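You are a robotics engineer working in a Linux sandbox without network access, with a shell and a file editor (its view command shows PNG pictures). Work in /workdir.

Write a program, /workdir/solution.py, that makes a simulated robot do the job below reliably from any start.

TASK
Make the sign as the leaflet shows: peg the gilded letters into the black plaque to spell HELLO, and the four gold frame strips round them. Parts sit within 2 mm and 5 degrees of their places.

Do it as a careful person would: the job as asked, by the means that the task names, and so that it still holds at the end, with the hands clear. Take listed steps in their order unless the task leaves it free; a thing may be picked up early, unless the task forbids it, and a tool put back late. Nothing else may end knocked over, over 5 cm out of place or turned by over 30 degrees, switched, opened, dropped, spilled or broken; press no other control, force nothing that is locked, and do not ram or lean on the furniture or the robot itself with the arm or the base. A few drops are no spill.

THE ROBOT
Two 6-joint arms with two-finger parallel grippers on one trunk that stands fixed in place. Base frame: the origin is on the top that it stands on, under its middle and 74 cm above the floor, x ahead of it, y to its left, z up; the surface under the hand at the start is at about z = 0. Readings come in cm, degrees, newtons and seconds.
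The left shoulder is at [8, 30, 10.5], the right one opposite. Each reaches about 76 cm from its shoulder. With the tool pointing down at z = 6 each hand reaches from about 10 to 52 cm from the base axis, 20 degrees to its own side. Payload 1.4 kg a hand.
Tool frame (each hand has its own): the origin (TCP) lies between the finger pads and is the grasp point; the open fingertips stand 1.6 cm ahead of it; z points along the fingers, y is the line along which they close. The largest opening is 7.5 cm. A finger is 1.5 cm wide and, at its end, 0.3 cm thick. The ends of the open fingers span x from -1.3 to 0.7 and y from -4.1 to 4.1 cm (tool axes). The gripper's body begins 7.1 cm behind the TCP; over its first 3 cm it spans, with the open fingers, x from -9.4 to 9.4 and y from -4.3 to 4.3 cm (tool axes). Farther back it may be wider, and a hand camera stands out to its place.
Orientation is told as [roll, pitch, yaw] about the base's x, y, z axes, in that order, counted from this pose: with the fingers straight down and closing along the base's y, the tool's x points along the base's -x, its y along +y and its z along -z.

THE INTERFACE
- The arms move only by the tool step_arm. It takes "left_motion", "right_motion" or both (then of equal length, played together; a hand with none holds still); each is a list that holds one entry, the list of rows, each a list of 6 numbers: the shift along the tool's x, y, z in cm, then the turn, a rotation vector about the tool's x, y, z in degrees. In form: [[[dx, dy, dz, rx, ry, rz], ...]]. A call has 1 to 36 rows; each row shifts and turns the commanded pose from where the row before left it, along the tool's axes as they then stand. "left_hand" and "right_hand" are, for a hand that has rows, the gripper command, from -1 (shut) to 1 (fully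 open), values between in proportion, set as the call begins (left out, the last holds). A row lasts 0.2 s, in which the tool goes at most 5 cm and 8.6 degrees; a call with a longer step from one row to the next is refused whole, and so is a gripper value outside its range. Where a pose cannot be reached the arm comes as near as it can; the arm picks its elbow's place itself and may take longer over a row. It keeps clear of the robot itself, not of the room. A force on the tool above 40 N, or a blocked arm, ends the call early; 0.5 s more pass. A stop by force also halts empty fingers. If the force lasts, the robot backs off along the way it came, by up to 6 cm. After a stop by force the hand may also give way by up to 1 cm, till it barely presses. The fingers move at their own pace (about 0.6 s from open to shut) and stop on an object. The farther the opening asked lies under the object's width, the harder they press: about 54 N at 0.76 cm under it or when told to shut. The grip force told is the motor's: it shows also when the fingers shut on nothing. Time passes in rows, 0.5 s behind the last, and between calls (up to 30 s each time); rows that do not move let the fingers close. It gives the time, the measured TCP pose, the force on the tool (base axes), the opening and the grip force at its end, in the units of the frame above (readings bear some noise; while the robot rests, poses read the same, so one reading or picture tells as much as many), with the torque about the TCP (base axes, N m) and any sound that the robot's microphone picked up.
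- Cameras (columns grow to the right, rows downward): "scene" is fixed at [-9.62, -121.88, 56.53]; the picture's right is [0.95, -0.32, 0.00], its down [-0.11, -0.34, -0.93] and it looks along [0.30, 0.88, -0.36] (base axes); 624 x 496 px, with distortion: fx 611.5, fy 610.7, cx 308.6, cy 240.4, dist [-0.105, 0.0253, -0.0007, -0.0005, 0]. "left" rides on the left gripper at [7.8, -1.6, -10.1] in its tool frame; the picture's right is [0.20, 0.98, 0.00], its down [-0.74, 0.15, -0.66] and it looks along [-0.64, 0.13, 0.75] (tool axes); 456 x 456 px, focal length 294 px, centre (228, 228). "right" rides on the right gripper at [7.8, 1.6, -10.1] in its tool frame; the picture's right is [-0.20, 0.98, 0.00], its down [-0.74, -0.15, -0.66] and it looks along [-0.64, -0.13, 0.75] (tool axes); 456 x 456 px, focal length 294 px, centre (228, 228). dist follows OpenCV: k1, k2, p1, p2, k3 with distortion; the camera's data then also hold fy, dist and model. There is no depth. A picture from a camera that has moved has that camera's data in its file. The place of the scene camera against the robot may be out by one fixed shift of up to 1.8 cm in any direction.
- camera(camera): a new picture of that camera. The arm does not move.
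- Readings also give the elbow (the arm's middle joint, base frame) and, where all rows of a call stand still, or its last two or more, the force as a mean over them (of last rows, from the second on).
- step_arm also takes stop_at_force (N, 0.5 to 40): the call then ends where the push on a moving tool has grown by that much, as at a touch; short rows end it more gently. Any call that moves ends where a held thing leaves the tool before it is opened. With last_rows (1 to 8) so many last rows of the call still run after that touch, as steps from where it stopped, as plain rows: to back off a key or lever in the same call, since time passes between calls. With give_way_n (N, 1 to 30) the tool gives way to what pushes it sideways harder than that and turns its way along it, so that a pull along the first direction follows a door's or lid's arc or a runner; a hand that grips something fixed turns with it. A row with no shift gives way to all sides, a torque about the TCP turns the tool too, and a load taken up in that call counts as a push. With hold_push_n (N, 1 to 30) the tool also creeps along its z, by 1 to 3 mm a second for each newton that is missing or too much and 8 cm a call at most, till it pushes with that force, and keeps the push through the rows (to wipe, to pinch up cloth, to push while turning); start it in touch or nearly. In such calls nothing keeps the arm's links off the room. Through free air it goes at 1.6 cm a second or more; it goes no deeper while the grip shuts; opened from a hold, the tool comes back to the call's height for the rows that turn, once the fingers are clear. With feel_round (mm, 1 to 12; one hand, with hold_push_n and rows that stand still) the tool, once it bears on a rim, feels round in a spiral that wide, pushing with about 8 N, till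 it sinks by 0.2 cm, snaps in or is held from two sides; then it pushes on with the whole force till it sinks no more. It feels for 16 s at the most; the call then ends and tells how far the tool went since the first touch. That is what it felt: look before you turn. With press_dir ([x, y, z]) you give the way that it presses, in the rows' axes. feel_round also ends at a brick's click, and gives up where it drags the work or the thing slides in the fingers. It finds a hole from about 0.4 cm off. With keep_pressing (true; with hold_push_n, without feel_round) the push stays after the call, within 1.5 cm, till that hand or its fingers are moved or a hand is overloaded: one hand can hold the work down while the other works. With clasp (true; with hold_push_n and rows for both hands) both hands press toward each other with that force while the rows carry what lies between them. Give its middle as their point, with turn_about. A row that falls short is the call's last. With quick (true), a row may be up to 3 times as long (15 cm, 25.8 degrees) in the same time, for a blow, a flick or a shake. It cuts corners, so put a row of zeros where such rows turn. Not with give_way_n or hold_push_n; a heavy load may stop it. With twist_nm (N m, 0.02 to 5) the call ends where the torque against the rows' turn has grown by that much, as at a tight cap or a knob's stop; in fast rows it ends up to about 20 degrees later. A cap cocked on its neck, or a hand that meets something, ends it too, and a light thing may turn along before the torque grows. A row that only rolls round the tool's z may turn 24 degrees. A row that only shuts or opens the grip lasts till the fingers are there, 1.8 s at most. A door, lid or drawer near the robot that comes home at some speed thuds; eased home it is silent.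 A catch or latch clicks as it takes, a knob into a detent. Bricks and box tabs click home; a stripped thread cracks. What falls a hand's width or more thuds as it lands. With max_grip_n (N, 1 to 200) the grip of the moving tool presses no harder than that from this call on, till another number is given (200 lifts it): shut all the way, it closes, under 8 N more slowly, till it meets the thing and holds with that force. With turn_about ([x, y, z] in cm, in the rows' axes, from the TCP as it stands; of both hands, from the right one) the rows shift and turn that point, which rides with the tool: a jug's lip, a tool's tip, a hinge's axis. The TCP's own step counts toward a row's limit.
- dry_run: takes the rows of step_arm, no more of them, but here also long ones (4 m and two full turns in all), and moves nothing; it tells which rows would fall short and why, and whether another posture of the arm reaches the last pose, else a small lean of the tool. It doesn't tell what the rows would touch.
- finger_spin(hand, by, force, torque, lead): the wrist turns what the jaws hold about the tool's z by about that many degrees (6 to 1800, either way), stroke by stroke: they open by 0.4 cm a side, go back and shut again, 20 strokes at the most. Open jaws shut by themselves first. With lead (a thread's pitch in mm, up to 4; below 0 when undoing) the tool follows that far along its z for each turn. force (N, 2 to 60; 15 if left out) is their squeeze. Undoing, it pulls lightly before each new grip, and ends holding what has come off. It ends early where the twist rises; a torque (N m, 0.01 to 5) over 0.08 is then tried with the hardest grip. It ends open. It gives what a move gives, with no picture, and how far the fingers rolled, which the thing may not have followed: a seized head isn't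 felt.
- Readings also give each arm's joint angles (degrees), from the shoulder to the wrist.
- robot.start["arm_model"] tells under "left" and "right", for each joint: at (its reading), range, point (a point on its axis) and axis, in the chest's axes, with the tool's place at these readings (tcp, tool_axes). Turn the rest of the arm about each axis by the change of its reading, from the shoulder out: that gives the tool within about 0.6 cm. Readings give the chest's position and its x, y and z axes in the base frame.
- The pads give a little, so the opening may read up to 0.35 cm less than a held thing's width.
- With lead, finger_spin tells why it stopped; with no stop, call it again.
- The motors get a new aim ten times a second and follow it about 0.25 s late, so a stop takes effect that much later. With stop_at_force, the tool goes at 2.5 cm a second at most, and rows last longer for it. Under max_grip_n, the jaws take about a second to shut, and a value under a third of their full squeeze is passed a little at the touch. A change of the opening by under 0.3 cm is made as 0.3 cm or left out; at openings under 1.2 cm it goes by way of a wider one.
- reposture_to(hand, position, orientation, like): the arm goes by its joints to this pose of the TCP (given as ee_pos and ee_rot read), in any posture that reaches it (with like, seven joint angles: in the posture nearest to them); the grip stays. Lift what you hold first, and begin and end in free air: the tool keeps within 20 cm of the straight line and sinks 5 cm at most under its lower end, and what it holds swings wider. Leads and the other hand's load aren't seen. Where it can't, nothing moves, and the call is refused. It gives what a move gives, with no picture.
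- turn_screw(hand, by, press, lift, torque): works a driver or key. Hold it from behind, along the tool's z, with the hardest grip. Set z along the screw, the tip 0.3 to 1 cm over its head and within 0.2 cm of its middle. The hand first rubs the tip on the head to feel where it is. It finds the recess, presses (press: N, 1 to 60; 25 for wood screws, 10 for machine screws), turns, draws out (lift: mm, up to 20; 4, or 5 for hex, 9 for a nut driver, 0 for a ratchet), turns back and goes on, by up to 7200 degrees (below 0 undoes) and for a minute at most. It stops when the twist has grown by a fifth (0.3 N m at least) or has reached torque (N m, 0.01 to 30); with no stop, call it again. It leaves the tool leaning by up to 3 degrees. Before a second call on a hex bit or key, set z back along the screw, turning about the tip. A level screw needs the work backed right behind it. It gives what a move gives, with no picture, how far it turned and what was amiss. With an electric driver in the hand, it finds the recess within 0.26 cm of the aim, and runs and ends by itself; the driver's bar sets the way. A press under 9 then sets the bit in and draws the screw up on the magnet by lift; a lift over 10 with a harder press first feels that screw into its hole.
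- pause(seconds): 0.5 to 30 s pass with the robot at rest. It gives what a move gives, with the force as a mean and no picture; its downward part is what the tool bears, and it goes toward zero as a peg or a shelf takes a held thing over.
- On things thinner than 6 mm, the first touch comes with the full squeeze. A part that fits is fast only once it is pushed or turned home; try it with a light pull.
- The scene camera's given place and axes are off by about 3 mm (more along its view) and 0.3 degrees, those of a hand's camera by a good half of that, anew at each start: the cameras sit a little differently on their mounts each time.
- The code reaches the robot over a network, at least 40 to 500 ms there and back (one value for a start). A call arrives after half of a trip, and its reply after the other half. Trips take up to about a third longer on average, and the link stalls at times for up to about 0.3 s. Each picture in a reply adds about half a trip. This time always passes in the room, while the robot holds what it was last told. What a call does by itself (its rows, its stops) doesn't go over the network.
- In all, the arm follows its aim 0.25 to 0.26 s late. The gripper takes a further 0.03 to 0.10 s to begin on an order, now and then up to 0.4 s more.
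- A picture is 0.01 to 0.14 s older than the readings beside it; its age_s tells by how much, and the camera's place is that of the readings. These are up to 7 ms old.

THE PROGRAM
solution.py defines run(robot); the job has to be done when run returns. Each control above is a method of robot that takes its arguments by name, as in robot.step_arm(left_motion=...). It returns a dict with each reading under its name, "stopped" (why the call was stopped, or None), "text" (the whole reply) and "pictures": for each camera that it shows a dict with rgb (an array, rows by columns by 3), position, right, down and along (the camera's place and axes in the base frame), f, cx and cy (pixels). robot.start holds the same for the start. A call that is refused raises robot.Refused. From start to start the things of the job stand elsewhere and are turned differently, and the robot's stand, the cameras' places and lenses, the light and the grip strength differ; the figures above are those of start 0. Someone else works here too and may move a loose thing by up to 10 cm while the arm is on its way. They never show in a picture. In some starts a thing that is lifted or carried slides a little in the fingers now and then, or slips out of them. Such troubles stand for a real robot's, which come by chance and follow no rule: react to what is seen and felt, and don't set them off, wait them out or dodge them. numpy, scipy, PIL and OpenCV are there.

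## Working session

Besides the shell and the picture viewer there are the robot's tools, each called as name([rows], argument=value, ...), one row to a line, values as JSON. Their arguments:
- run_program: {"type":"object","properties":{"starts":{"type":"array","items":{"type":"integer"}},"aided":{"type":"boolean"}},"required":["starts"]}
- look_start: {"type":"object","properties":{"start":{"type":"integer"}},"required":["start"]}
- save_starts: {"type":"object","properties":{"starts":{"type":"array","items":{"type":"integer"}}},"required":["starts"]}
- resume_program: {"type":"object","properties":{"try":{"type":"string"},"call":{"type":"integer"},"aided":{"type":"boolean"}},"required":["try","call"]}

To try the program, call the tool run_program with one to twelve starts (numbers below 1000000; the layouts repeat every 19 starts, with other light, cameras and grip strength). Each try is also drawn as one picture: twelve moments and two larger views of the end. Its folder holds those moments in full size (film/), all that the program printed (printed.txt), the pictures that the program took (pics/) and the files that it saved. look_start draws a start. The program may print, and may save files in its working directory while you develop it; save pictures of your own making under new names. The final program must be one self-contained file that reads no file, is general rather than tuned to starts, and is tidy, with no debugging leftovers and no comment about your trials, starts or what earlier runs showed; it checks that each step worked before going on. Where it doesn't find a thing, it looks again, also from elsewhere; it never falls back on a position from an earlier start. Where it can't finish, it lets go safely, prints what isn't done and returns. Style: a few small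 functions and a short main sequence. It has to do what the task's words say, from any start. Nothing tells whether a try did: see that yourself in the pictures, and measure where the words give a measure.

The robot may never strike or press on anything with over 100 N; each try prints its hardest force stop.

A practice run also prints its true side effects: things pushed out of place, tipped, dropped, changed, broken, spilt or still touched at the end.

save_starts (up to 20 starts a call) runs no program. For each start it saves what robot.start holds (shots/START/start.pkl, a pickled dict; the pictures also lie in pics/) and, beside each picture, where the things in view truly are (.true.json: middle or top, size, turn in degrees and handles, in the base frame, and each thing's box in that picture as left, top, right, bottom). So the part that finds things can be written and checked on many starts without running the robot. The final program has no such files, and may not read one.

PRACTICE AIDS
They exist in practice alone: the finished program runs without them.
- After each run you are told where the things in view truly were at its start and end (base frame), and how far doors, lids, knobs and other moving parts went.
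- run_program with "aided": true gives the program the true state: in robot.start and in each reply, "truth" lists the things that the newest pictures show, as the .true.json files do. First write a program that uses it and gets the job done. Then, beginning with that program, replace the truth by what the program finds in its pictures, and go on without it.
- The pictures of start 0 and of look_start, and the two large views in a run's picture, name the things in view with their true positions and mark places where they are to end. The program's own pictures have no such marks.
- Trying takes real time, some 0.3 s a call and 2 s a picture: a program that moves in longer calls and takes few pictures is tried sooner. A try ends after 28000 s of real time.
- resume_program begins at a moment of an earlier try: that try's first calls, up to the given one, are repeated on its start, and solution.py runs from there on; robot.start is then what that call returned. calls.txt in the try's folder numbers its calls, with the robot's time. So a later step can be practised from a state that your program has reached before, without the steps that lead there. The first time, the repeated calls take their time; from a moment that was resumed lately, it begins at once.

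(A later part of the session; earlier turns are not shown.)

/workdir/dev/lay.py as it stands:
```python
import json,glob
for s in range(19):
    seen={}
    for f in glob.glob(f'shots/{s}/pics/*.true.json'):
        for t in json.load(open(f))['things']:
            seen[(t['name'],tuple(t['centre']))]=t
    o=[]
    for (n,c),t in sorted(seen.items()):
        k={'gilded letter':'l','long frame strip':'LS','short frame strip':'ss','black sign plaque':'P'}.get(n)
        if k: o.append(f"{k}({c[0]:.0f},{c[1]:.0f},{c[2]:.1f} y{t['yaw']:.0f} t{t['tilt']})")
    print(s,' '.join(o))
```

```bash
cd /workdir && cat src/k_main.py src/e_robot.py
```

```text
# --------------------------------------------------------------------------------------------- job

PATIENCE = 3


def loose(cell, name):
    return [part for part in cell.parts if part.name == name and part.seat is None]


def open_seats(cell):
    taken = [part.seat[:3, 3] for part in cell.parts if part.seat is not None]
    return [(name, seat) for name, seat in SEATS if all(norm(seat[:3, 3] - place) > 1 for place in taken)]


def holder(cell):
    return next((arm for arm in cell.arms if arm.load), None)


def fetch(cell, name, seat):
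    """Picks up the loose part of that name that is best to use, leaving its twin a way to the other seat."""
    parts, ways = loose(cell, name), []
    later = [other for kind, other in open_seats(cell)[1:] if kind == name]
    for part in parts:
        cost, hold, _, _ = plan_pick(cell, part, seat)
        cost += sum(min(plan_pick(cell, twin, other)[0], 100) for twin in parts if twin is not part for other in later)
        in_the_way = PLAQUE.distance(apply(inv(cell.plaque), apply(part.pose, part.shape.skin)) * (1, 1, 0)).min() <= 0
        ways += [(cost - 200 * in_the_way, hold, part)] if hold else []
    if not ways:
        cell.in_work = None
        raise Setback(f"no {name} is in sight and in reach")
    cost, hold, cell.in_work = min(ways, key=lambda way: way[0])
    log('chosen', name, hold.arm.name, round(cost, 1), untwist(hold.tool), hold.width, 'part', untwist(cell.in_work.pose))  # DEV
    pick(cell, hold, cell.in_work)


def install(cell, name, seat):
    """Takes a part of that name to the seat, from hand to hand if need be, pegs it in and checks it."""
    if holder(cell) is None:
        fetch(cell, name, seat)
    for _ in range(5):
        arm, part = holder(cell), cell.in_work
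        _, hold, taking, T = plan(cell, part, seat, [Hold(arm, inv(part.in_hand), part.width + 0.1, 0)])
        if hold is None:
            break
        if taking is None:
            seat = seat_cost(cell, hold, part, seat)[1]
            checkpoint(cell, 'peg')  # DEV
            peg_in(cell, arm, seat)
            return check_seated(cell, part, seat, [anchored(cell, arm.look(), part)], [arm, cell.other(arm)])
        log('handover', taking.arm.name, untwist(taking.tool), taking.width, untwist(T), hands_gap(hold, taking))  # DEV
        checkpoint(cell, 'hand')  # DEV
        hand_over(cell, hold, taking, T)
    put_down(cell, holder(cell))
    raise Setback(f"there is no way to the seat with this hold on the {name}")


def check_sign(cell):
    """Looks over the finished sign, and more closely at any part that may have come out again."""
    views = []
    for x in (-10, 10, 0):
        views.append(anchored(cell, look_at(cell, apply(cell.plaque, grid([x - 5, x + 5], [-4, 4], [0])), views)))
    for part in cell.parts:
        if part.seat is not None and not is_home(cell, part, part.seat, views):
            cell.in_work = part
            check_seated(cell, part, part.seat, views[-1:], None)


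def recover(cell):
    """After a setback: gets the hands clear and, unless one still holds the part, looks for it."""
    for arm in sorted(cell.arms, key=lambda arm: -arm.tool()[2, 3]):
        arm.play([arm.command])
        if arm.load and arm.width < arm.load.width - 0.6:
            arm.load = None
        if arm.load:
            rise(arm)
        else:
            park(cell, arm)
    if holder(cell) is None and cell.board is not None:
        if cell.in_work:
            survey(cell, cell.in_work.pose[:2, 3], 14)
        if not cell.in_work or cell.in_work.name in cell.missing():
            survey(cell)


def make_sign(cell):
    """Does whatever is left to do."""
    if cell.board is None:
        calibrate(cell)
        checkpoint(cell, 'calibrated')  # DEV
    if not cell.parts:
        survey(cell)
    while open_seats(cell):
        checkpoint(cell, open_seats(cell)[0][0])  # DEV
        install(cell, *open_seats(cell)[0])
    checkpoint(cell, 'done')  # DEV
    check_sign(cell)


def stand_clear(cell):
    for arm in cell.arms:
        with contextlib.suppress(Setback):
            if arm.load:
                put_down(cell, arm)
        with contextlib.suppress(Setback):
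            park(cell, arm)


def run(robot):
    cell = Cell(robot)
    while cell.patience_used() < PATIENCE and cell.setbacks.total() < 3 * PATIENCE:
        try:
            if cell.setbacks:
                recover(cell)
            make_sign(cell)
            break
        except Setback as setback:
            log('SETBACK', setback); print(_T[1], end=' ')  # DEV
            print("Setback:", setback)
            cell.setbacks[len(SEATS) - len(open_seats(cell))] += 1
    stand_clear(cell)
    left = [name for name, _ in open_seats(cell)]
    print("Not pegged in: " + ", ".join(left) if left else "The sign is made.")
# ------------------------------------------------------------------------------------------- robot

FRICTION = np.array([0.06, 0.15, 0.14, 0.45, 0.6, 0.57])
# How far an arm may differ from its drawing: base pose, joint zeros, sag per N m and camera mount.
DOUBT = np.repeat([0.7, 0.5, 2, 0.5, 0.15, 0.3, 0.2], [3, 3, 6, 4, 2, 1, 3])


def between(start, goal, count):
    """Poses along the straight way from one pose to another, without the first."""
    parts = np.arange(1, count + 1)[:, None] / count
    return pose(start[:3, :3] @ rot(parts * rotvec(inv(start) @ goal)), start[:3, 3] + parts * (goal - start)[:3, 3])


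class Arm:
    """One arm: what its motors read, where that truly puts the hand, and its moves."""

    def __init__(self, robot, name, side):
        self.robot, self.name, self.side = robot, name, side
        self.errors, self.load = np.zeros(len(DOUBT)), None
        self.read(robot.start)
        self.command = self.joints
        picture = robot.start["pictures"][name]
        axes = np.transpose([picture[key] for key in ("right", "down", "along")])
        self.mount = inv(self.tool()) @ pose(rot(rotvec(axes)), picture["position"])
        self.white = white_point(picture["rgb"])

    def read(self, reply):
        turn = Rotation.from_euler("xyz", reply[self.name + "_ee_rot"], degrees=True).as_matrix()
        self.joints = solve_joints(self.side, pose(turn @ FINGERS_DOWN, reply[self.name + "_ee_pos"]))
        self.width, self.squeeze = reply[self.name + "_grip_width"], reply[self.name + "_grasp_force"]
        self.force = np.array(reply[self.name + "_force"])
        if self.load:
            self.load.pose = self.tool() @ self.load.in_hand

    def slack(self, q):
        return self.errors[6:12] + joint_loads(q) * np.r_[0, self.errors[12:16], 0]

    def tool(self, q=None):
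        """The tool's true pose at these joint readings, or at the present ones."""
        q = self.joints if q is None else q
        return twist(self.errors[:6]) @ link_frames(self.side, q + self.slack(q))[-1]

    def camera(self):
        """The camera's true pose in the tool's frame."""
        return self.mount @ twist(self.errors[16:])

    def joints_for(self, T):
        """The joint readings at which the tool truly has this pose."""
        q = solve_joints(self.side, inv(twist(self.errors[:6])) @ T)
        return q - self.slack(q - self.slack(q))

    def attainable(self, T):
        """The pose, with the fingers leaning outward as far as the wrist's limit demands."""
        across = unit(np.cross(T[:3, 3] - (6, 30 * self.side, 0), Z))
        leaned = pose(rot(np.c_[0:30] * across) @ T[:3, :3], T[:3, 3])
        return leaned[np.argmax(joint_margin(self.joints_for(leaned)) > 0.5)]

    def look(self):
        picture, tool = self.robot.camera(camera=self.name)["pictures"][self.name], self.tool()
        return View(picture, tool @ self.camera(), tool, self.width, self.white)

    def play(self, path, **options):
        """Commands a row for each joint position; returns why the move was cut short, if it was.

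        Rows are relative, so the command is kept track of, and corrected by where free moves end.
        """
        tools, expected = link_frames(self.side, np.vstack([self.command, path]))[-1], self.joints
        rows = untwist(inv(tools[:-1]) @ tools[1:])
        for k in range(0, len(rows), 36):
            try:
                reply = self.robot.step_arm(**{self.name + "_motion": [rows[k:k + 36].tolist()]}, **options)
            except self.robot.Refused as refusal:
                raise Setback(str(refusal)) from refusal
            self.read(reply)
            if reply["stopped"] or "hold_push_n" in options:
                self.command = self.joints
                return reply["stopped"]
        for q in path:
            expected = np.clip(expected, q - FRICTION, q + FRICTION)
        error = 0 * expected if options else self.joints - expected
        self.command = path[-1] + error - 0.5 * np.clip(error, -FRICTION, FRICTION)

    def sweep(self, corners):
        """Moves through joint positions, at a pace that suits the load."""
        corners = np.vstack([self.command] + corners)
        fine = np.vstack([np.linspace(a, b, 100, endpoint=False) for a, b in zip(corners, corners[1:])] + [corners[-1]])
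        tools = link_frames(self.side, fine)[-1]
        steps = untwist(inv(tools[:-1]) @ tools[1:])
        rows = np.max([norm(steps[:, :3], axis=1) / 4, norm(steps[:, 3:], axis=1) / 7.5,
                       np.abs(np.diff(fine, axis=0)).max(1) / 9], 0) * (1.3 if self.load else 1)
        clock = np.r_[0, np.cumsum(rows)]
        count = int(clock[-1]) + 2
        ticks = np.r_[np.arange(count - 1) + 0.5, count - 1, count - 1] * clock[-1] / (count - 1)
        return self.play(np.transpose([np.interp(ticks, clock, column) for column in fine.T]))

    def glide(self, goal, step=1.0, **options):
        """Moves the tool in a straight line, leading each joint by its friction."""
        gap = untwist(inv(self.tool()) @ goal)
        count = int(max(norm(gap[:3]), norm(gap[3:]) / 4) / step) + 1
        path = self.joints_for(between(self.tool(), goal, count))
        leads = [self.command - self.joints]
        for change in np.diff(np.vstack([self.joints, path]), axis=0):
            way = np.sign(change)
            lead = way * np.clip(way * leads[-1], 0.8 * FRICTION, FRICTION + 0.6)
            leads.append(np.where(np.abs(change) > 0.06 / count, lead, leads[-1]))
        return self.play((path + leads[1:])[np.r_[:count, -1]], **options)

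    def ease_down(self, goal, aside):
        """Comes down on a pose, each joint arriving from the same side every time so that its play is taken up."""
        path = self.joints_for(shift([aside + 0.9 * Z] * 3 + [aside + 0.5 * Z, aside / 2 + 0.2 * Z, 0 * Z, 0 * Z]) @ goal)
        way = np.where(path[-1] - path[0] > -0.1, 1, -1)
        return self.play(path + way * FRICTION * np.c_[[0, -3, 0, 1, 1, 1, 1]])

    def settle(self, goal, points=((0, 0, 0), (3, 0, 0), (0, 3, 0)), tolerance=0.06):
        """Nudges the tool until these points of it are where the goal has them."""
        for _ in range(6):
            if norm(apply(self.tool(), points) - apply(goal, points), axis=1).max() < tolerance:
                break
            self.glide(goal)

    def open_to(self, width):
        self.play([self.command], **{self.name + "_hand": float(np.clip(2 * width / OPEN - 1, -1, 1))})

    def points(self, width=None):
        """Points on the hand and on what it holds, in the tool's frame."""
        points = hand_points(self.side, round(width or self.width, 1), 3)
        return np.vstack([points, apply(self.load.in_hand, self.load.shape.skin[::3])]) if self.load else points

    def hulls(self):
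        """The corners of the convex pieces of the hand."""
        boxes = [grid(*np.transpose(box)) for box in hand_boxes(self.side)]
        return [apply(self.tool(), hull) for hull in [*boxes, *finger_hulls(self.width)]]

    def masked(self, view, part):
        """Another camera's view, without the places at which this hand hides the part."""
        points = apply(part.pose, np.vstack([part.shape.skin, part.shape.patches]))
        lines = points[:, None] + unit(view.camera[:3, 3] - points)[:, None] * np.c_[0:14:0.35]
        local = apply(inv(self.tool()), lines)
        hidden = (np.minimum(finger_distance(local, self.width), body_distance(local, self.side)) < 0.1).any(1)
        return view.without(points[hidden, None] + grid(*[[-0.25, 0.25]] * 3), 2)

    def distance(self, points):
        """How far points are from this arm and what it holds."""
        frame = inv(self.tool())
        local = apply(frame, points.reshape(-1, 3)).astype(np.float32)
        centres, radii = arm_balls(self.side, self.joints + self.errors[6:12])
        gaps = [norm(local - np.float32(centre), axis=1) - radius for centre, radius in zip(apply(frame, centres), radii)]
        gaps += [body_distance(local, self.side), finger_distance(local, self.width)]
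        if self.load:
            gaps.append(self.load.shape.distance(apply(inv(self.load.in_hand), local)))
        return np.min(gaps, 0).reshape(points.shape[:-1])
```

```bash
cd /workdir && cat src/f_room.py src/h_survey.py
```

```text
# -------------------------------------------------------------------------------------------- room

LOOKS = orientations(8)
HEADROOM, LIFT = 7.0, 3.0
# The project board with its blocks and rails, in the frame of the plaque where it first lies.
BOARD = [((-36, -7.4, -3), (36, 18.6, -1.3)), ((-34, -3, -3), (-20.8, 13.5, -0.3)),
         ((19.5, -3.9, -3), (25.5, 3.1, -0.3)), ((-8.4, 9, -3), (-7.6, 17, -0.3)), ((7.6, 9, -3), (8.4, 17, -0.3)),
         ((21, 7.25, -3), (30, 8.15, -0.3)), ((21, 14.25, -3), (30, 15.15, -0.3))]
LEAFLET = ((0, -21.5, 0), (20, 21.5, 31))
LEAFLET_LEAN = 29
TRUNK = [((-5, -5, 0), (5, 5, 10)), ((-30, -2.5, 0), (2.5, 2.5, 24)), ((-30, -2.5, 0), (-2, 2.5, 90))]


def boxes_distance(points, T, boxes):
    local = apply(inv(T), points.reshape(-1, 3)).astype(np.float32)
    return np.min([box_distance(local, *box) for box in boxes], 0).reshape(points.shape[:-1])


class Cell:
    """The two arms and what is known of the things round them."""

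    def __init__(self, robot):
        self.arms = [Arm(robot, "left", 1), Arm(robot, "right", -1)]
        self.plaque = self.board = self.leaflet = self.in_work = None
        self.parts, self.setbacks = [], collections.Counter()

    def other(self, arm):
        return self.arms[arm is self.arms[0]]

    def missing(self):
        """The names of the parts whose whereabouts are not known."""
        return collections.Counter(name for name, _ in SEATS) - collections.Counter(part.name for part in self.parts)

    def patience_used(self):
        """The number of setbacks at the present stage of the job."""
        return self.setbacks[sum(part.seat is not None for part in self.parts)]

    def whim(self, count=None):
        """Random costs, so that a plan that has failed is not made again and again."""
        return RANDOM.uniform(0, min(3 * self.patience_used(), 9), count)

    def tall_distance(self, points):
        """How far points are from the trunk and the leaflet, or from where the latter may stand."""
        trunk = boxes_distance(points, pose(), TRUNK)
        if self.leaflet is None:
            return np.minimum(trunk, 0.9 * (44 + 0.5 * points[..., 2] - points[..., 0]))
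        return np.minimum(trunk, boxes_distance(points, self.leaflet, [LEAFLET]))

    def ground_distance(self, points):
        return np.minimum(np.minimum(points[..., 2], boxes_distance(points, self.board, BOARD)),
                          boxes_distance(points, self.plaque, [((-15, -5.6, -3), (15, 5.6, 0))]))

    def air_gap(self, arm, q, alone=False, headroom=HEADROOM, width=None):
        """The clearance of the arm and its load on their way over the parts, at each joint position.

        `alone` supposes that the other arm gets out of the way.
        """
        points = arm.points(width)
        centres, radii = arm_balls(arm.side, q + arm.errors[6:12])
        points = np.concatenate([apply(arm.tool(q), points), centres[:, 5:]], 1)
        gaps = np.minimum(self.tall_distance(points), points[..., 2] - headroom + 2)
        shoulder = box_distance(points - (6, -30 * arm.side, 0), (-4, -4, 0), (4, 4, 25))
        gaps = np.minimum(gaps, shoulder if alone else self.other(arm).distance(points) - 1)
        gaps[:, 5 - len(radii):] -= radii[5:]
        own = norm(points[:, :5 - len(radii), None] - centres[:, None, :6], axis=3) - radii[:6]
        return np.minimum(np.minimum(gaps.min(1), own.min((1, 2))), joint_margin(q))

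    def finger_room(self, arm, tool, width, part):
        """The room that the hand has to spare among the things on the table, other than that part."""
        local = np.vstack([hand_points(arm.side, width), finger_points(width) - 1.5 * Z])
        points = apply(tool, local)
        gaps = [self.ground_distance(points)] + [other.distance(points) - 0.1 for other in self.parts
                                                 if other is not part and norm(other.pose[:3, 3] - tool[:3, 3]) < 30]
        return (np.min(gaps, 0) - 0.07 * (1.5 - local[:, 2])).min()

    def view_of(self, view, part=None):
        """The view without the known parts that stand in front of this one, or without all of them."""
        eye = view.camera[:3, 3]
        reach = part.distance(eye[None]) + 1 if part else np.inf
        return view.without([hull for other in self.parts if other is not part and other.distance(eye[None]) < reach
                             for hull in other.hulls()])


def overhead(arm, tool):
    """The joints for the tool raised till the hand and its load clear the parts, leaning where it has to."""
    q = within_limits(arm.joints_for(over(tool, np.arange(0, 20, 0.5)[:, None])), 2)
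    return q[np.argmax(apply(arm.tool(q), arm.points())[..., 2].min(1) > HEADROOM)]


def withdraw(arm, way):
    """Moves the tool straight that way, then up clear of the parts."""
    clear = arm.attainable(shift(way) @ arm.tool())
    arm.glide(clear, 1.2)
    arm.sweep([overhead(arm, clear)])


def rise(arm):
    """Lifts a hand that is down among the parts."""
    if apply(arm.tool(), arm.points())[:, 2].min() < HEADROOM - 1.5:
        withdraw(arm, LIFT * Z)


def route(cell, arm, goal):
    """The corners of a free way to a joint position, or None."""
    start = arm.joints
    need = min(2, cell.air_gap(arm, np.array([start, goal])).min() - 0.3)

    def free(a, b):
        path = np.linspace(a, b, int(np.abs(b - a).max() / 4) + 3)
        return all(cell.air_gap(arm, part).min() > need for part in (path[2::5], path))

    if free(start, goal):
        return [goal]
    reached = [[[start]], [[goal]]]
    backed = arm.joints_for(arm.tool(np.array([goal, start]))[:, None] @ shift(np.c_[[-6, -12]] * Z)).reshape(-1, 6)
    strays = start + (goal - start) * RANDOM.uniform(size=(200, 1)) + RANDOM.normal(0, np.c_[10:50:0.2], (200, 6))
    for via in within_limits(np.vstack([strays[:8], backed, strays[8:]]), 4):
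        if cell.air_gap(arm, via[None])[0] < 2:
            continue
        links = [next((way + [via] for way in ways[:7] if free(way[-1], via)), None) for ways in reached]
        if all(links):
            return links[0][1:] + links[1][-2::-1]
        for ways, link in zip(reached, links):
            ways += [link] if link else []


def travel(cell, arm, goal):
    rise(arm)
    corners = route(cell, arm, goal)
    if corners is None:
        raise Setback("there is no free way for the arm")
    stopped = arm.sweep(corners)
    if stopped:
        raise Setback(stopped)


def park(cell, arm):
    """Takes the hand out to its own side, clear of the work."""
    goal = arm.joints_for(pose(rot(60 * arm.side * Z) @ rot(-25 * Y) @ FINGERS_DOWN, (17, 49 * arm.side, 22)))
    if np.abs(goal - arm.joints).max() > 8:
        travel(cell, arm, goal)


def in_sight(cameras, points):
    """Which points each camera would show beyond its fingers."""
    x, y, z = np.moveaxis(apply(inv(cameras), points), -1, 0)
    return (np.abs(x) < 0.72 * z) & (y > -0.73 * z) & (y < -0.17 * z) & (z < 52)


def viewpoints(arm, points, distance):
    """Joint positions from which the camera has all the points in sight, and its way of looking from each."""
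    camera = arm.camera()
    ray = camera[:3, :3] @ unit(np.array([0, -0.43, 1]))
    turns = rot(RANDOM.normal(0, 20, 3)) @ LOOKS
    turns = turns[turns[:, 2] @ ray < -0.45]
    aims = camera[:3, 3] + ray * distance * RANDOM.uniform(1, 1.2, (len(turns), 1))
    tools = pose(turns, np.mean(points, 0) - (turns @ aims[..., None])[..., 0])
    keep = in_sight(tools @ camera, points).all(1) & (joint_margin(solve_joints(arm.side, tools)) > 0)
    q = arm.joints_for(tools[keep])
    return q[joint_margin(q) > 4], (turns[keep] @ ray)[joint_margin(q) > 4]


def look_from(cell, arm, options, costs):
    """Takes a picture from the cheapest of the joint positions that the arm can get to."""
    rise(arm)
    order = np.argsort(costs + 0.1 * np.abs(options - arm.joints).max(1))
    for k in range(0, len(order), 20):
        batch = options[order[k:k + 20]]
        for q in batch[cell.air_gap(arm, batch) > 2][:2]:
            corners = route(cell, arm, q)
            if corners and not arm.sweep(corners):
                return arm.look()
    raise Setback("there is no place to look from")


# ------------------------------------------------------------------------------------------ survey

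TURNS = orientations(20)
# The printed letters along the leaflet's lower row, as strokes: to the left of its middle, and up the sheet.
PRINTS = [((19, 4.6), (19.6, 7)), ((16.7, 6), (15.9, 8.5)), ((2.5, 6.4), (-2.1, 5.4)), ((-5.7, 8.1), (-10.2, 7.2)),
          ((-13.5, 6.9), (-18.5, 6.7))]


def scan(cell, arm, spots):
    """Pictures that between them show these spots of the table."""
    views = []
    park(cell, cell.other(arm))
    while len(spots):
        target = spots[norm(spots - arm.tool()[:3, 3], axis=1).argmax()]
        near = spots[norm(spots - target, axis=1) < 25].mean(0)
        options, sights = map(np.vstack, zip(*(viewpoints(arm, [aim], 31) for aim in (target, near))))
        seen = in_sight(arm.tool(options) @ arm.camera(), spots)
        gain = seen @ np.exp(-norm(spots - target, axis=1) / 30)
        try:
            views.append(look_from(cell, arm, options, np.maximum(angle(sights, -Z) - 25, 0) - 2 * gain))
            spots = spots[~in_sight(views[-1].camera, spots)]
        except Setback:
            pass
        spots = spots[norm(spots - target, axis=1) > 1]
    return views


def sample(views, colour, points, blur):
    """For each view the colour's strength at the points, and whether the view shows them."""
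    for view in views:
        pixels = view.project(points)
        ahead = (points - view.camera[:3, 3]) @ view.camera[:3, 2] > 8
        yield lookup(cv2.GaussianBlur(view.maps[colour], (0, 0), blur), pixels), lookup(view.free, pixels) * ahead


def find_leaflet(cell, views):
    """The pose of the leaflet's foot, from the row of printed letters near it."""
    prints = np.vstack([np.linspace((0, *a), (0, *b), 3) for a, b in PRINTS])
    best = np.array([24.0, 0, 0])
    for step, reach, blur in ((0.8, (9, 14, 4), 6), (0.2, (4, 4, 4), 3)):
        trials = best + grid(*[np.arange(-k, k + 1) for k in reach]) * step * (1, 1, 2.5)
        stands = pose(rot((90 + trials[:, 2:]) * Z), trials[:, [1, 0, 2]] * (1, 1, 0) - PLAQUE_TOP * Z)
        stands = cell.plaque @ stands @ pose(rot(LEAFLET_LEAN * Y))
        strength, shown = np.moveaxis(list(sample(views, "magenta", apply(stands, prints), blur)), 1, 0)
        scores = ((np.minimum(strength, 0.4) * shown).sum(0) / (shown.sum(0) + 0.5)).mean(1)
        best = trials[scores.argmax()]
    return stands[scores.argmax()] if scores.max() > 0.15 else None


def top_view(cell, views, colour):
    """A map of the table's loose things of that colour, and the place of each of its cells."""
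    places = grid(np.arange(0, 60, 0.4), np.arange(-66, 66, 0.4), [2]).reshape(150, -1, 3)
    total = weights = 1e-6
    for view, (strength, shown) in zip(views, sample(views, colour, places, 1)):
        clear = np.ones_like(view.free)
        if cell.leaflet is not None:
            sheet = [grid([0], (y, y + 7), (z, z + 3)) for y in range(-21, 21, 7) for z in range(3, 30, 3)]
            view.paint(clear, apply(cell.leaflet, sheet), 0)
        for part in cell.parts:
            view.paint(clear, part.hulls(), 0, 4)
        pixels = view.project(places)
        weight = shown * lookup(clear * (1 - 0.9 * view.glare), pixels) * unit(view.camera[:3, 3] - places)[..., 2] ** 6
        total, weights = total + strength * weight, weights + weight
    return np.float32(total / (weights + 0.01)), places


def bar(length, width, turn):
    """A filter that averages a map over a bar turned by that angle."""
    reach = np.arange(-int(length / 0.8) - 1, int(length / 0.8) + 2) * 0.4
    local = grid(reach, reach, [0]) @ rot(turn * Z)
    inside = ramp(-box_distance(local, (-length / 2, -width / 2, -1), (length / 2, width / 2, 1)), -0.2, 0.2)
    return inside.reshape(len(reach), -1) / inside.sum()


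def leads(cell, views):
    """Where unknown parts seem to lie: the names they may have, and a rough pose."""
    found = []
    for colour, kinds in (("magenta", [("HELO", 3, 3, 0.15)]), ("gold", [(["long strip"], 28, 0.8, 0.55),
                                                                       (["short strip"], 9.5, 0.8, 0.45)])):
        image, places = top_view(cell, views, colour)
        for names, length, width, least in kinds:
            turns = np.arange(0, 180, 2 if length > 3 else 180)
            filters = [bar(length, width, turn) for turn in turns]
            for _ in range(8):
                matches = np.array([cv2.filter2D(image, -1, kernel) for kernel in filters])
                best = np.unravel_index(matches.argmax(), matches.shape)
                if matches[best] < least:
                    break
                T = pose(rot(turns[best[0]] * Z), places[best[1:]])
                found.append((names, T))
                half = np.array([length, width, 1]) / 2
                image[box_distance(apply(inv(T), places), -half, half) < (1.2 if length > 3 else 2.2)] = 0
    return found


def strip_guesses(shape, T, views):
    """A strip near a rough pose, on each of its faces and either way round."""
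    moves = RANDOM.normal(0, 1, (1000, 6)) * (0.7, 0.6, 0.7, 0, 130 / shape.length, 50 / shape.length)
    best = search(shape, T @ twist(moves) @ shift(-shape.middle), views, 1, (0, 1, 1))[0]
    across = unit(np.cross(Z, best[:3, 0]))
    axis = pose(np.transpose([best[:3, 0], across, np.cross(best[:3, 0], across)]), at(best, shape.middle))
    rolls = pose(rot(np.arange(0, 360, 90)[:, None] * X)) @ shift(-shape.middle)
    return np.vstack([axis @ rolls, axis @ HALF_TURN @ rolls])


def letter_guesses(shape, T, views):
    """The likeliest poses of a letter near a rough place."""
    places = T[:3, 3] + grid(span(-2.5, 2.5, 0.3), span(-2.5, 2.5, 0.3), span(-1.3, 2.5, 0.3))
    votes = sum(np.log(strength + 0.02) * shown for strength, shown in sample(views, shape.colour, places, 16))
    return search(shape, pose(TURNS, places[votes.argmax()]) @ shift(-shape.patches.mean(0)), views, 4, (1, 1, 1))


def recognise(cell, names, T, views):
    """The unlike fits of the named parts near a rough pose, as (score, name, fit), the best first."""
    found = []
    for name in names:
        shape, fits = SHAPES[name], []
        for start in (strip_guesses if shape.colour == "gold" else letter_guesses)(shape, T, views):
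            slack = (1, 0.5, 0.5, 1, 10, 10) if shape.colour == "gold" else (1, 1, 1, 30, 30, 30)
            fit = fit_pose(shape, start, views, frame=start @ shift(shape.middle), slack=slack)
            fit = fit_pose(shape, fit.pose, views, FINE)
            gap = cell.ground_distance(apply(fit.pose, shape.skin)).min()
            fits.append((fit.evidence @ (0.1, 1) - 4 * len(views) * np.clip(abs(gap) - 0.3, 0, 0.5), name, fit))
        fits.sort(key=lambda entry: -entry[0])
        found += [fits[k] for k in unlike(shape, np.array([fit.pose for _, _, fit in fits]), 2)]
    return sorted(found, key=lambda entry: -entry[0])


def look_at(cell, points, earlier, arms=None):
    """A picture of the points from a side that the earlier views were not taken from, across a row of them."""
    middle, row = np.mean(points, 0), unit(points[-1] - points[0])
    seen = [middle - view.camera[:3, 3] for view in earlier if in_sight(view.camera, middle[None])[0]]
    region = (np.array(points)[:, None] + grid([-2, 2], [-2, 2], [-1, 1])).reshape(-1, 3)
    arms = arms or sorted(cell.arms, key=lambda arm: abs(middle[1] - 30 * arm.side))
    for arm in arms:
        other = cell.other(arm)
        options, sights = map(np.vstack, zip(*(viewpoints(arm, region, distance) for distance in (19, 24, 30))))
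        if len(options):
            if not other.load:
                park(cell, other)
            novelty = np.min([np.full(len(sights), 55)] + [angle(sights, way) for way in seen], 0)
            hidden = np.mean([(other.distance(point - sights[:, None] * np.c_[3:21:3]) < 0.5).any(1)
                              for point in points], 0)
            distance = norm((arm.tool(options) @ arm.camera())[:, :3, 3] - middle, axis=1)
            costs = (angle(sights, -Z) - 38) ** 2 / 25 - novelty + 40 * (sights @ row) ** 2 + 100 * hidden + 2 * distance
            with contextlib.suppress(Setback):
                return look_from(cell, arm, options, costs).without(other.hulls())
    raise Setback("there is no place to look from")


def sections(shape):
    """Rows of points on a part, each to be seen in one picture: all of a small part, each end of a long one."""
    reach = max(shape.length / 2 - 3, 0)
    rows = [(-reach - 2, 4 - reach), (reach - 4, reach + 2)] if reach > 5 else [(-reach, reach)]
    return np.multiply.outer(rows, X)


def inspect(cell, names, T):
    """Looks at a thing from several sides till it is clear what it is and how it lies."""
    rows, views = apply(T, sections(SHAPES[names[0]])), []
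    for count in (4 - len(rows), 1, 2):
        for points in np.repeat(rows, count, 0):
            views.append(cell.view_of(look_at(cell, points, views)))
        (score, name, fit), *others = recognise(cell, names, T, views)
        log('inspect', name, untwist(fit.pose), round(score), [(n[:2], round(s)) for s, n, _ in others[:2]], fit.clarity.round(2), round(fit.showing, 2))  # DEV
        if fit.showing < 0.3:
            return None
        lead = 0.7 if "strip" in name else 2
        if sure(fit, 0.07) and all(rival < score - lead * len(views) for rival, _, _ in others):
            break
    for k, view in enumerate(views): snap(f'inspect{k}', view, SHAPES[name], fit.pose, rows[k * len(rows) // 4 % len(rows)].mean(0))  # DEV
    return Part(name, fit.pose) if sure(fit) else None


def survey(cell, middle=(30, 0), reach=100):
    """Finds and measures afresh the loose parts within that reach of a point of the table."""
    cell.parts = [part for part in cell.parts if part.seat is not None or norm(part.pose[:2, 3] - middle) > reach]
    spots, views = grid(span(10, 56, 4), span(-56, 56, 4), [2]), []
    spots = spots[norm(spots[:, :2] - middle, axis=1) < reach]
    for arm in cell.arms[::-1]:
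        mine = (spots[:, 1] * arm.side >= 0) & (norm(spots[:, :2] - (6, 30 * arm.side), axis=1) > 8)
        views += scan(cell, arm, spots[mine]) if mine.any() else []
    if cell.leaflet is None and reach >= 100:
        cell.leaflet = find_leaflet(cell, views)
    for names, T in leads(cell, views):
        with contextlib.suppress(Setback):
            part = set(names) & set(cell.missing()) and inspect(cell, names, T)
            if part and all(other.distance(apply(part.pose, part.shape.patches)).min() > -0.4 for other in cell.parts):
                cell.parts.append(part)
```

```bash
cd /workdir && cat dev/plansim.py dev/t54.py dev/ed.py dev/lib.py dev/hook.py; python dev/lay.py | head -80
```

```text
# planning-only test: ideal arms, no vision. usage: plansim.py seed layouts...
exec(open('/workdir/dev/lib.py').read())
import json,traceback
from scipy.spatial import ConvexHull
log=lambda *a: None
EVENTS=[]
def _play(self,path,**o):
    path=np.array(path); self.command=self.joints=path[-1]
    if self.name+'_hand' in o: self.width=(o[self.name+'_hand']+1)*OPEN/2
    if self.load: self.load.pose=self.tool()@self.load.in_hand
    if joint_margin(path).min()<-1: EVENTS.append('limit%.0f'%joint_margin(path).min())
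Arm.play=_play
class _V:
    def __init__(s,arm): s.camera=arm.tool()@arm.camera()
    def without(s,*a): return s
Arm.look=lambda self:_V(self)
def grasp(cell,hold,part):
    arm=hold.arm; arm.glide(part.pose@hold.tool); arm.width=part.width=hold.width-0.1
    arm.load=part; part.in_hand=inv(hold.tool@twist(NOISE.normal(0,1,6)*(.1,.03,.08,.2,1,.3))); part.pose=arm.tool()@part.in_hand
    EVENTS.append(arm.name[0])
def check_hold(*a): pass
def sight_work(cell,arm,plaque,helper):
    if arm.load.shape.colour=='gold' and helper is None and 'nohelp' not in EVENTS: EVENTS.append('nohelp')
    return plaque
def sink(cell,arm,seat,plaque,helper):
    arm.glide(plaque@seat@inv(arm.load.in_hand)); return True
def anchored(cell,view,*a): return view
def anchor(cell,*a): return cell.plaque
def measure_seated(cell,arm,part,seat):
    for row in apply(cell.plaque@seat,sections(part.shape)): look_at(cell,row,[],[arm,cell.other(arm)])
    return np.zeros((2,3))
def is_home(*a): return True
def rests(shape):
    com=np.average(shape.patches,0,norm(shape.areas,axis=1)); h=ConvexHull(shape.corners); out=[]
    for eq in np.unique(h.equations.round(3),axis=0):
        n=unit(eq[:3]); d=shape.corners@n; on=shape.corners[d>d.max()-0.03]
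        R=Rotation.align_vectors([-Z],[n])[0].as_matrix()
        poly=cv2.convexHull(np.float32((on@R.T)[:,:2]))
        if cv2.pointPolygonTest(poly,tuple(map(float,(R@com)[:2])),True)>0.05 and all(angle(n,m)>6 for m,_ in out): out.append((n,R))
    return out
def layout(s):
    seen={}
    for f in glob.glob(f'/workdir/shots/{s}/pics/*.true.json'):
        for t in json.load(open(f))['things']: seen[(t['name'],tuple(t['centre']))]=t
    return list(seen.values())
def make(s,rng):
    class R: start=pickle.load(open(f'/workdir/shots/{s}/start.pkl','rb'))
    cell=Cell(R); T=layout(s); P=[t for t in T if 'plaque' in t['name']][0]
    cell.board=cell.plaque=pose(rot(-90*Z),(*P['centre'][:2],2.4))
    L=([t['centre'] for t in T if 'leaflet' in t['name']]+[np.add(P['centre'],(32,0,0))])[0]
    cell.leaflet=pose(rot(0*Z),(L[0]-10,L[1],0))@pose(rot(LEAFLET_LEAN*Y))
    names=list(rng.permutation(list('HELLO')))
    for t in T:
        name={'gilded letter':'l','long frame strip':'long strip','short frame strip':'short strip'}.get(t['name'])
        if not name: continue
        name=names.pop() if name=='l' else name; shape=SHAPES[name]
        if 'strip' in name:
            R=rot(t['yaw']*Z)@rot(t['tilt']*rng.choice([-1,1])*X)
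        else:
            opts=rests(shape); tilts=np.array([angle(n,-Z) for n,_ in opts])
            want=t['tilt'] if rng.uniform()<.6 else rng.choice(tilts)
            R=rot(rng.uniform(0,360)*Z)@opts[np.argmin(np.abs(tilts-want)+rng.uniform(0,8,len(opts)))][1]
        Tp=pose(R,np.r_[t['centre'][:2],8]-R@shape.middle)
        for _ in range(12): Tp=over(Tp,-cell.ground_distance(apply(Tp,shape.skin)).min())
        cell.parts.append(Part(name,Tp))
    for n in names: cell.parts.append(Part(n,shift((15,8+6*len(cell.parts)%12,.8))))
    return cell
if __name__=='__main__':
  seed=int(sys.argv[1])
  for s in map(int,sys.argv[2:]):
    NOISE=rng=np.random.default_rng(seed*100+s); cell=make(s,rng); line=[]; t0=time.time()
    all_holds.cache_clear(); meeting_tools.cache_clear()
    for arm in cell.arms: park(cell,arm)
    for name,seat in SEATS:
        if not loose(cell,name): continue
        EVENTS.clear(); before=[(p,p.pose) for p in loose(cell,name)]
        try: install(cell,name,seat); line.append(name[0]+':'+''.join(EVENTS))
        except Setback as e:
            line.append(f'\n   !!{name}:{"".join(EVENTS)} {e} {[(T[:3,3].round(),angle(T[:3,2],Z).round()) for p,T in before]}\n  ')
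            p=holder(cell).load if holder(cell) else loose(cell,name)[0]; p.seat=seat; p.pose=cell.plaque@seat
            for a in cell.arms:
                a.load=None; a.joints=a.command=a.joints_for(pose(rot(60 * a.side * Z) @ rot(-25 * Y) @ FINGERS_DOWN, (17, 49 * a.side, 22)))
    print(s,' '.join(line),round(time.time()-t0),flush=True)
exec(open('/workdir/dev/lib.py').read())
c=cell_at('020_4',473); name,seat=open_seats(c)[0]; print(untwist(c.plaque@seat))
for part in loose(c,name):
    print('part',untwist(part.pose))
    every=[h for a in c.arms for h in all_holds(a,part.shape)]
    holds=priced(every,lambda h:reach_cost(c,h,part.pose,part,GRIP_ROOM,10))
    wanted=priced(every,lambda h:seat_cost(c,h,part,seat)[0])
    f=lambda h:(h.arm.name[0],round(float(h.cost),1),untwist(h.tool).round(1).tolist())
    print(len(holds),'picks', collections.Counter((h.arm.name,round(h.tool[0,3]+1.2*h.tool[0,2]),round(float(np.degrees(np.arcsin(h.tool[0,2]))))) for h in holds).keys())
    for h in wanted[:14]: print('  wanted',f(h))
    for w in sorted(handovers(c,part,holds,wanted),key=lambda w:w[0])[:4]: print('  way',round(w[0],1),f(w[1]),f(w[2]))
    print(max((hands_gap(a,b),f(a),f(b)) for a in holds for b in wanted if a.arm is not b.arm))
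def sub(f, a, b):
    import glob
    f=glob.glob(f'/workdir/src/{f}_*.py')[0] if len(f)==1 else f
    s=open(f).read(); assert s.count(a)==1,(f,a,s.count(a)); open(f,'w').write(s.replace(a,b))
def cut(f, a, b, new):
    import glob
    f=glob.glob(f'/workdir/src/{f}_*.py')[0]
    s=open(f).read(); i=s.index(a); j=s.index(b,i+1) if b else len(s); open(f,'w').write(s[:i]+new+s[j:])
import glob,pickle,sys,time
sys.path.insert(0,'/workdir/dev')
exec(compile(''.join(open(f).read() for f in sorted(glob.glob('/workdir/src/*.py'))),'sol','exec'))
from mont import mont
np.set_printoptions(precision=2,suppress=True,linewidth=250)
def overlay(view,items,scale=3,half=55,centre=None):
    sh,T=items[0]; c=view.project(at(T,sh.middle) if centre is None else centre).round().astype(int); c=np.clip(c,half,455-half)
    im=cv2.resize(np.clip((view.rgb/255.)**.75*280,0,255).astype(np.uint8)[c[1]-half:c[1]+half,c[0]-half:c[0]+half],None,fx=scale,fy=scale,interpolation=cv2.INTER_CUBIC)
    for sh,T in items:
        for p in visible_edges(sh,T,view)[1]:
            cv2.circle(im,tuple((((p-c+half+.5)*scale-.5)*4).round().astype(int)),3,(0,255,0),-1,cv2.LINE_AA,2)
    return im

def log(*a): print(*a)
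def records(d):
    f=open(d+'/rec.pkl','rb'); out=[]
    while True:
        try: out.append(pickle.load(f))
        except EOFError: return out
def decoded(r):
    return dict(r,pictures={c:dict(p,rgb=cv2.imdecode(p['rgb'],1)) for c,p in r['pictures'].items()})
class Diverged(BaseException): pass
class Replay:
    class Refused(Exception): pass
    def __init__(s,d,stop=10**9): s.R=records(d); s.start=decoded(s.R[0][2]); s.k=0; s.stop=stop; s.last=s.start
    def __getattr__(s,name):
        def call(**kw):
            s.k+=1
            if s.k>=min(len(s.R),s.stop) or s.R[s.k][0]!=name: raise Diverged(s.k)
            r=s.R[s.k][2]
            if 'refused' in r: raise s.Refused(r['refused'])
            s.last=decoded(r); return s.last
        return call
def unplain(x):
    if isinstance(x,tuple) and x[0]=='view':
        v=View.__new__(View); v.__dict__.update(x[1]); return v
    return [unplain(y) for y in x] if isinstance(x,list) else x
def kept(f): return unplain(pickle.load(open(f,'rb')))
def dataset(d):
    R=records(d)
    def mk(x):
        if isinstance(x,tuple) and x[0]=='view':
            x=x[1]; v=View(decoded(R[x['call']][2])['pictures'][x['arm']],x['camera'],x['tool'],x['width'],x['white']); v.arm=x['arm']; return v
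        return [mk(y) for y in x] if isinstance(x,list) else x
    S,out,truth=mk(pickle.load(open(d+'/views.pkl','rb')))
    return S,out,truth,pickle.load(open(d+'/cal.pkl','rb'))[2]
def bright(v): return np.clip((v.rgb/255.)**.75*280,0,255).astype(np.uint8)
def true_frame(truth,P):
    t=[t for t in truth if 'plaque' in t['name']][0]
    return P@inv(pose(rot(t['yaw']*Z),(*t['centre'][:2],2.4)))
def snap(*a): pass
def checkpoint(*a): pass
_h=open('/workdir/dev/hook.py').read(); exec(_h[_h.index('def restore'):_h.index('def resumed')])
def rundir(s): return glob.glob(f"/workdir/runs/{s.replace('_','_start')}"+('' if '_' in s else '*'))[0]
def cell_at(d,call): return restore(None,f'{rundir(d)}/cp_{call}.pkl')
def views_of(d,cell,calls,first=0):
    out={}; calls=set(calls); cell=copy.deepcopy(cell); k=first
    for a in cell.arms: a.load=None
    for name,kw,r in records(rundir(d))[1:]:
        if 'refused' in r: continue
        k+=1
        if name=='camera':
            if k in calls:
                a=cell.arms[kw['camera']=='right']; t=a.tool(); out[k]=View(decoded(r)['pictures'][a.name],t@a.camera(),t,a.width,a.white); out[k].arm=a.name
        else: cell.arms['right_motion' in kw].read(r)
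    return out


# ---- development only
import pickle, time, traceback, os, glob
np.set_printoptions(precision=2, suppress=True, linewidth=190)
_LOG = open('log.txt', 'w')
_T = [0.0, 0]
RESUME = None
def log(*a): print(f'[{_T[1]} {_T[0]:.0f}]', *a, file=_LOG, flush=True)
def snap(tag, view, shape, T, centre=None):
    os.makedirs('snap', exist_ok=True)
    half = 80 if shape.length < 8 else 150
    c = np.clip(view.project(at(T, shape.middle) if centre is None else centre).round().astype(int), half, 455 - half); k = 200 / half
    im = np.clip((view.rgb / 255.) ** .7 * 280, 0, 255).astype(np.uint8)[c[1] - half:c[1] + half, c[0] - half:c[0] + half]
    im = cv2.resize(im, (400, 400), interpolation=cv2.INTER_CUBIC)
    for p in visible_edges(shape, T, view)[1]:
        cv2.circle(im, tuple((((p - c + half + .5) * k - .5) * 4).round().astype(int)), 3, (0, 255, 0), -1, cv2.LINE_AA, 2)
    cv2.putText(im, f'{_T[1]} {tag}', (4, 16), 0, .55, (255, 255, 0), 1, cv2.LINE_AA)
    cv2.imwrite(f'snap/{_T[1]:04d}_{tag}.jpg', im[..., ::-1])
def checkpoint(cell, tag):
    log('== checkpoint', tag)
    arms = [{k: v for k, v in a.__dict__.items() if k not in ('robot', 'load')} | {'load': cell.parts.index(a.load) if a.load else None} for a in cell.arms]
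    parts = [{k: v for k, v in p.__dict__.items() if k != 'shape'} for p in cell.parts]
    rest = {k: v for k, v in cell.__dict__.items() if k not in ('arms', 'parts', 'in_work')}
    pickle.dump((arms, parts, rest), open(f'cp_{_T[1]}.pkl', 'wb'))
def restore(robot, file):
    arms, parts, rest = pickle.load(open(file, 'rb'))
    cell = Cell.__new__(Cell); cell.__dict__.update(rest); cell.setbacks = collections.Counter(); cell.parts, cell.arms = [], []
    for p in parts:
        cell.parts.append(Part(p['name'], p['pose'])); cell.parts[-1].__dict__.update(p)
    for a in arms:
        arm = Arm.__new__(Arm); arm.__dict__.update(a); arm.robot = robot; arm.load = None if a['load'] is None else cell.parts[a['load']]; cell.arms.append(arm)
    cell.in_work = next((a.load for a in cell.arms if a.load), None)
    return cell
def resumed(robot):
    if RESUME and robot.start["t"] > 1:
        _T[1] = RESUME[1]
        return restore(robot, f'/workdir/runs/{RESUME[0]}/cp_{RESUME[1]}.pkl')
class Recorder:
    def __init__(s, robot):
        s.robot, s.start, s.Refused = robot, robot.start, robot.Refused
        s.file = open('rec.pkl', 'wb'); s.put('start', {}, robot.start); s.last = robot.start
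    def put(s, name, kw, reply):
        reply = dict(reply)
        reply['pictures'] = {c: dict(p, rgb=cv2.imencode('.png', p['rgb'])[1]) for c, p in (reply.get('pictures') or {}).items()}
        pickle.dump((name, kw, reply), s.file); s.file.flush()
    def __getattr__(s, name):
        def call(**kw):
            try: reply = getattr(s.robot, name)(**kw)
            except s.Refused as e:
                s.put(name, kw, {'refused': str(e)}); log('REFUSED', name, e); raise
            s.put(name, kw, reply); _T[0] = reply.get('t', _T[0]); _T[1] += 1; s.last = reply
            if reply.get('stopped'): log('  stopped:', reply['stopped'])
            if 'feel_round' in kw: log('  felt:', [l for l in reply['text'].split('\n') if 'first touch' in l or 'feel' in l][:2])
            return reply
        return call
_run = run
def run(robot):
    t = time.process_time()
    robot = Recorder(robot); cell = resumed(robot)
    if cell: Cell.__init__ = lambda self, robot: self.__dict__.update(cell.__dict__)
    try: _run(robot)
    except Exception:
        log(traceback.format_exc()); print(traceback.format_exc()[-700:])
    log('cpu', round(time.process_time() - t))
0 P(30,-5,1.8 y-90 t0) l(18,28,1.1 y-165 t180) l(26,-37,2.2 y0 t0) l(38,16,2.4 y-23 t4) l(47,34,0.8 y21 t90) LS(41,-5,2.4 y-90 t0) LS(45,-8,2.4 y-83 t0) ss(37,-29,2.3 y-147 t4) ss(41,-45,1.1 y166 t180)
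1 P(30,5,1.8 y-90 t0) l(25,40,1.7 y169 t16) l(25,28,2.2 y-175 t0) l(35,44,1.8 y68 t90) l(42,-31,1.6 y20 t26) l(45,44,1.1 y-1 t17) LS(41,5,2.4 y-90 t0) LS(46,5,2.4 y90 t0) ss(35,-21,2.3 y4 t2) ss(36,-14,2.3 y-174 t2)
2 P(30,-5,1.8 y-90 t0) l(19,19,1.1 y-177 t17) l(20,4,1.1 y171 t0) l(25,-36,2.2 y-160 t0) l(47,33,1.1 y-89 t17) l(54,24,1.1 y11 t180) LS(41,-5,2.4 y-90 t0) LS(46,-5,2.4 y90 t0) ss(39,-39,2.2 y155 t0) ss(40,-29,1.7 y-92 t90)
3 P(30,-5,1.8 y-90 t0) l(20,24,1.1 y165 t15) l(28,35,1.1 y101 t17) l(29,-38,2.2 y124 t0) l(36,36,1.1 y-151 t0) l(52,20,1.1 y-80 t17) LS(41,-5,2.4 y-90 t0) LS(46,-5,2.4 y90 t0) ss(37,-44,1.3 y136 t97) ss(38,-24,1.7 y161 t90)
4 P(30,5,1.8 y-90 t0) l(23,40,1.7 y38 t15) l(25,29,2.3 y79 t3) l(28,-28,2.2 y122 t0) l(38,46,1.8 y-67 t90) l(48,38,1.7 y-128 t14) LS(41,5,2.4 y-90 t0) LS(46,5,2.4 y90 t0) ss(33,-20,2.4 y37 t0) ss(38,-27,2.2 y-160 t0)
5 P(30,5,1.8 y-90 t0) l(25,26,2.2 y-174 t0) l(28,43,1.6 y141 t26) l(45,44,1.1 y116 t17) l(47,35,2.2 y-156 t17) LS(41,5,2.4 y-90 t0) LS(46,5,2.4 y90 t0) ss(36,-28,1.7 y-88 t90) ss(46,-27,2.2 y-155 t0)
6 P(30,-15,1.8 y-90 t0) l(19,9,1.1 y-55 t18) l(28,24,1.8 y17 t90) l(35,-44,2.2 y17 t17) l(44,23,1.8 y85 t90) l(48,10,1.7 y49 t14) LS(40,-17,2.4 y95 t0) LS(46,-15,2.4 y90 t0) ss(18,-38,1.1 y-130 t180) ss(49,-40,1.7 y11 t14)
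7 P(30,-5,1.8 y-90 t0) l(19,9,1.1 y-156 t17) l(26,35,1.1 y19 t0) l(37,34,1.1 y72 t17) l(42,-38,2.2 y94 t0) l(51,30,1.8 y16 t90) LS(41,-5,2.4 y-90 t0) LS(46,-5,2.4 y90 t0) ss(24,-36,1.7 y156 t90) ss(46,-28,2.3 y-177 t4)
8 P(30,-5,1.8 y-90 t0) l(23,18,1.7 y-108 t14) l(26,-34,2.2 y-165 t17) l(30,35,1.1 y94 t17) l(38,34,1.1 y-74 t17) l(47,22,2.2 y-34 t17) LS(41,-5,2.4 y-90 t0) LS(46,-5,2.4 y90 t0) ss(37,-48,0.6 y165 t90) ss(43,-23,2.2 y178 t0)
9 P(30,0,1.8 y-90 t0) l(26,-31,2.2 y41 t0) l(29,44,1.8 y-61 t90) l(42,40,1.1 y-171 t0) l(47,33,1.7 y-126 t12) LS(41,0,2.4 y-90 t0) LS(46,0,2.4 y90 t0) ss(20,-22,1.1 y-103 t0) ss(36,-33,2.2 y-63 t0)
10 P(30,5,1.8 y-90 t0) l(22,28,1.6 y-76 t29) l(22,-16,1.7 y-132 t18) l(34,44,1.1 y34 t16) l(37,25,2.2 y45 t17) l(52,35,1.1 y13 t17) LS(41,5,2.4 y-90 t0) LS(46,5,2.4 y90 t0) ss(32,-26,1.7 y-160 t90) ss(46,-30,1.7 y-91 t16)
11 P(25,0,1.8 y-90 t0) l(32,38,1.6 y-11 t28) l(41,-34,2.2 y164 t0) l(44,26,1.7 y-88 t14) l(45,35,1.8 y-175 t90) LS(36,0,2.4 y-90 t0) LS(44,-4,1.7 y87 t3) ss(19,-23,1.7 y120 t90) ss(29,-32,1.7 y3 t90)
12 P(30,0,1.8 y-90 t0) l(18,13,1.8 y-13 t90) l(23,25,1.7 y-120 t16) l(26,43,1.8 y-51 t90) l(31,24,2.4 y-90 t0) l(32,-32,2.2 y-158 t0) LS(41,0,2.4 y-90 t0) LS(46,0,2.4 y90 t0) ss(40,-30,1.7 y101 t90) ss(48,-36,1.7 y-109 t90)
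13 P(30,10,1.8 y-90 t0) l(20,42,1.1 y-164 t0) l(28,48,1.5 y-44 t37) l(38,-24,2.2 y-170 t0) l(40,52,1.8 y-58 t90) l(52,40,1.1 y9 t17) LS(41,10,2.4 y-90 t0) LS(51,9,1.1 y87 t180) ss(28,-23,2.2 y-51 t0) ss(45,-17,2.4 y119 t0)
14 P(30,5,1.8 y-90 t0) l(20,2,1.1 y165 t18) l(20,-18,1.1 y3 t17) l(27,43,1.6 y162 t26) l(40,45,1.1 y98 t17) l(46,28,2.3 y-81 t3) LS(41,5,2.4 y-90 t0) LS(47,2,2.1 y79 t3) ss(37,-26,2.2 y-95 t0) ss(48,-25,1.6 y-56 t29)
15 P(30,5,1.8 y-90 t0) l(20,12,1.1 y-10 t0) l(22,34,1.5 y175 t37) l(31,44,1.8 y90 t90) l(37,44,1.7 y9 t49) LS(41,5,2.4 y-90 t0) LS(46,5,2.4 y90 t0) ss(29,-26,2.2 y-21 t0) ss(49,-26,1.7 y-152 t96)
16 P(25,0,1.8 y-90 t0) l(15,2,1.1 y40 t18) l(15,18,1.1 y68 t17) l(26,40,1.1 y14 t17) l(39,33,2.3 y-171 t19) l(45,-27,1.5 y-173 t37) LS(37,-3,2.4 y92 t0) LS(40,0,2.4 y90 t0) ss(26,-33,2.2 y13 t0) ss(29,-18,2.2 y0 t0)
17 P(30,5,1.8 y-90 t0) l(20,16,1.1 y50 t17) l(25,43,1.1 y-103 t0) l(33,24,2.2 y-118 t6) l(41,-33,1.1 y-132 t17) l(46,32,2.3 y73 t18) LS(41,5,2.4 y-90 t0) LS(46,5,2.4 y90 t0) ss(31,-26,2.2 y-76 t0) ss(40,-19,2.4 y19 t0)
18 P(25,-10,1.8 y-90 t0) l(13,26,1.1 y-178 t180) l(14,15,1.1 y110 t17) l(38,-46,1.7 y154 t18) l(40,25,1.9 y-24 t21) l(46,16,1.6 y33 t26) LS(37,-10,2.4 y-94 t0) LS(40,-10,2.4 y90 t0) ss(28,-44,2.2 y169 t0) ss(44,-34,1.7 y9 t14)
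```

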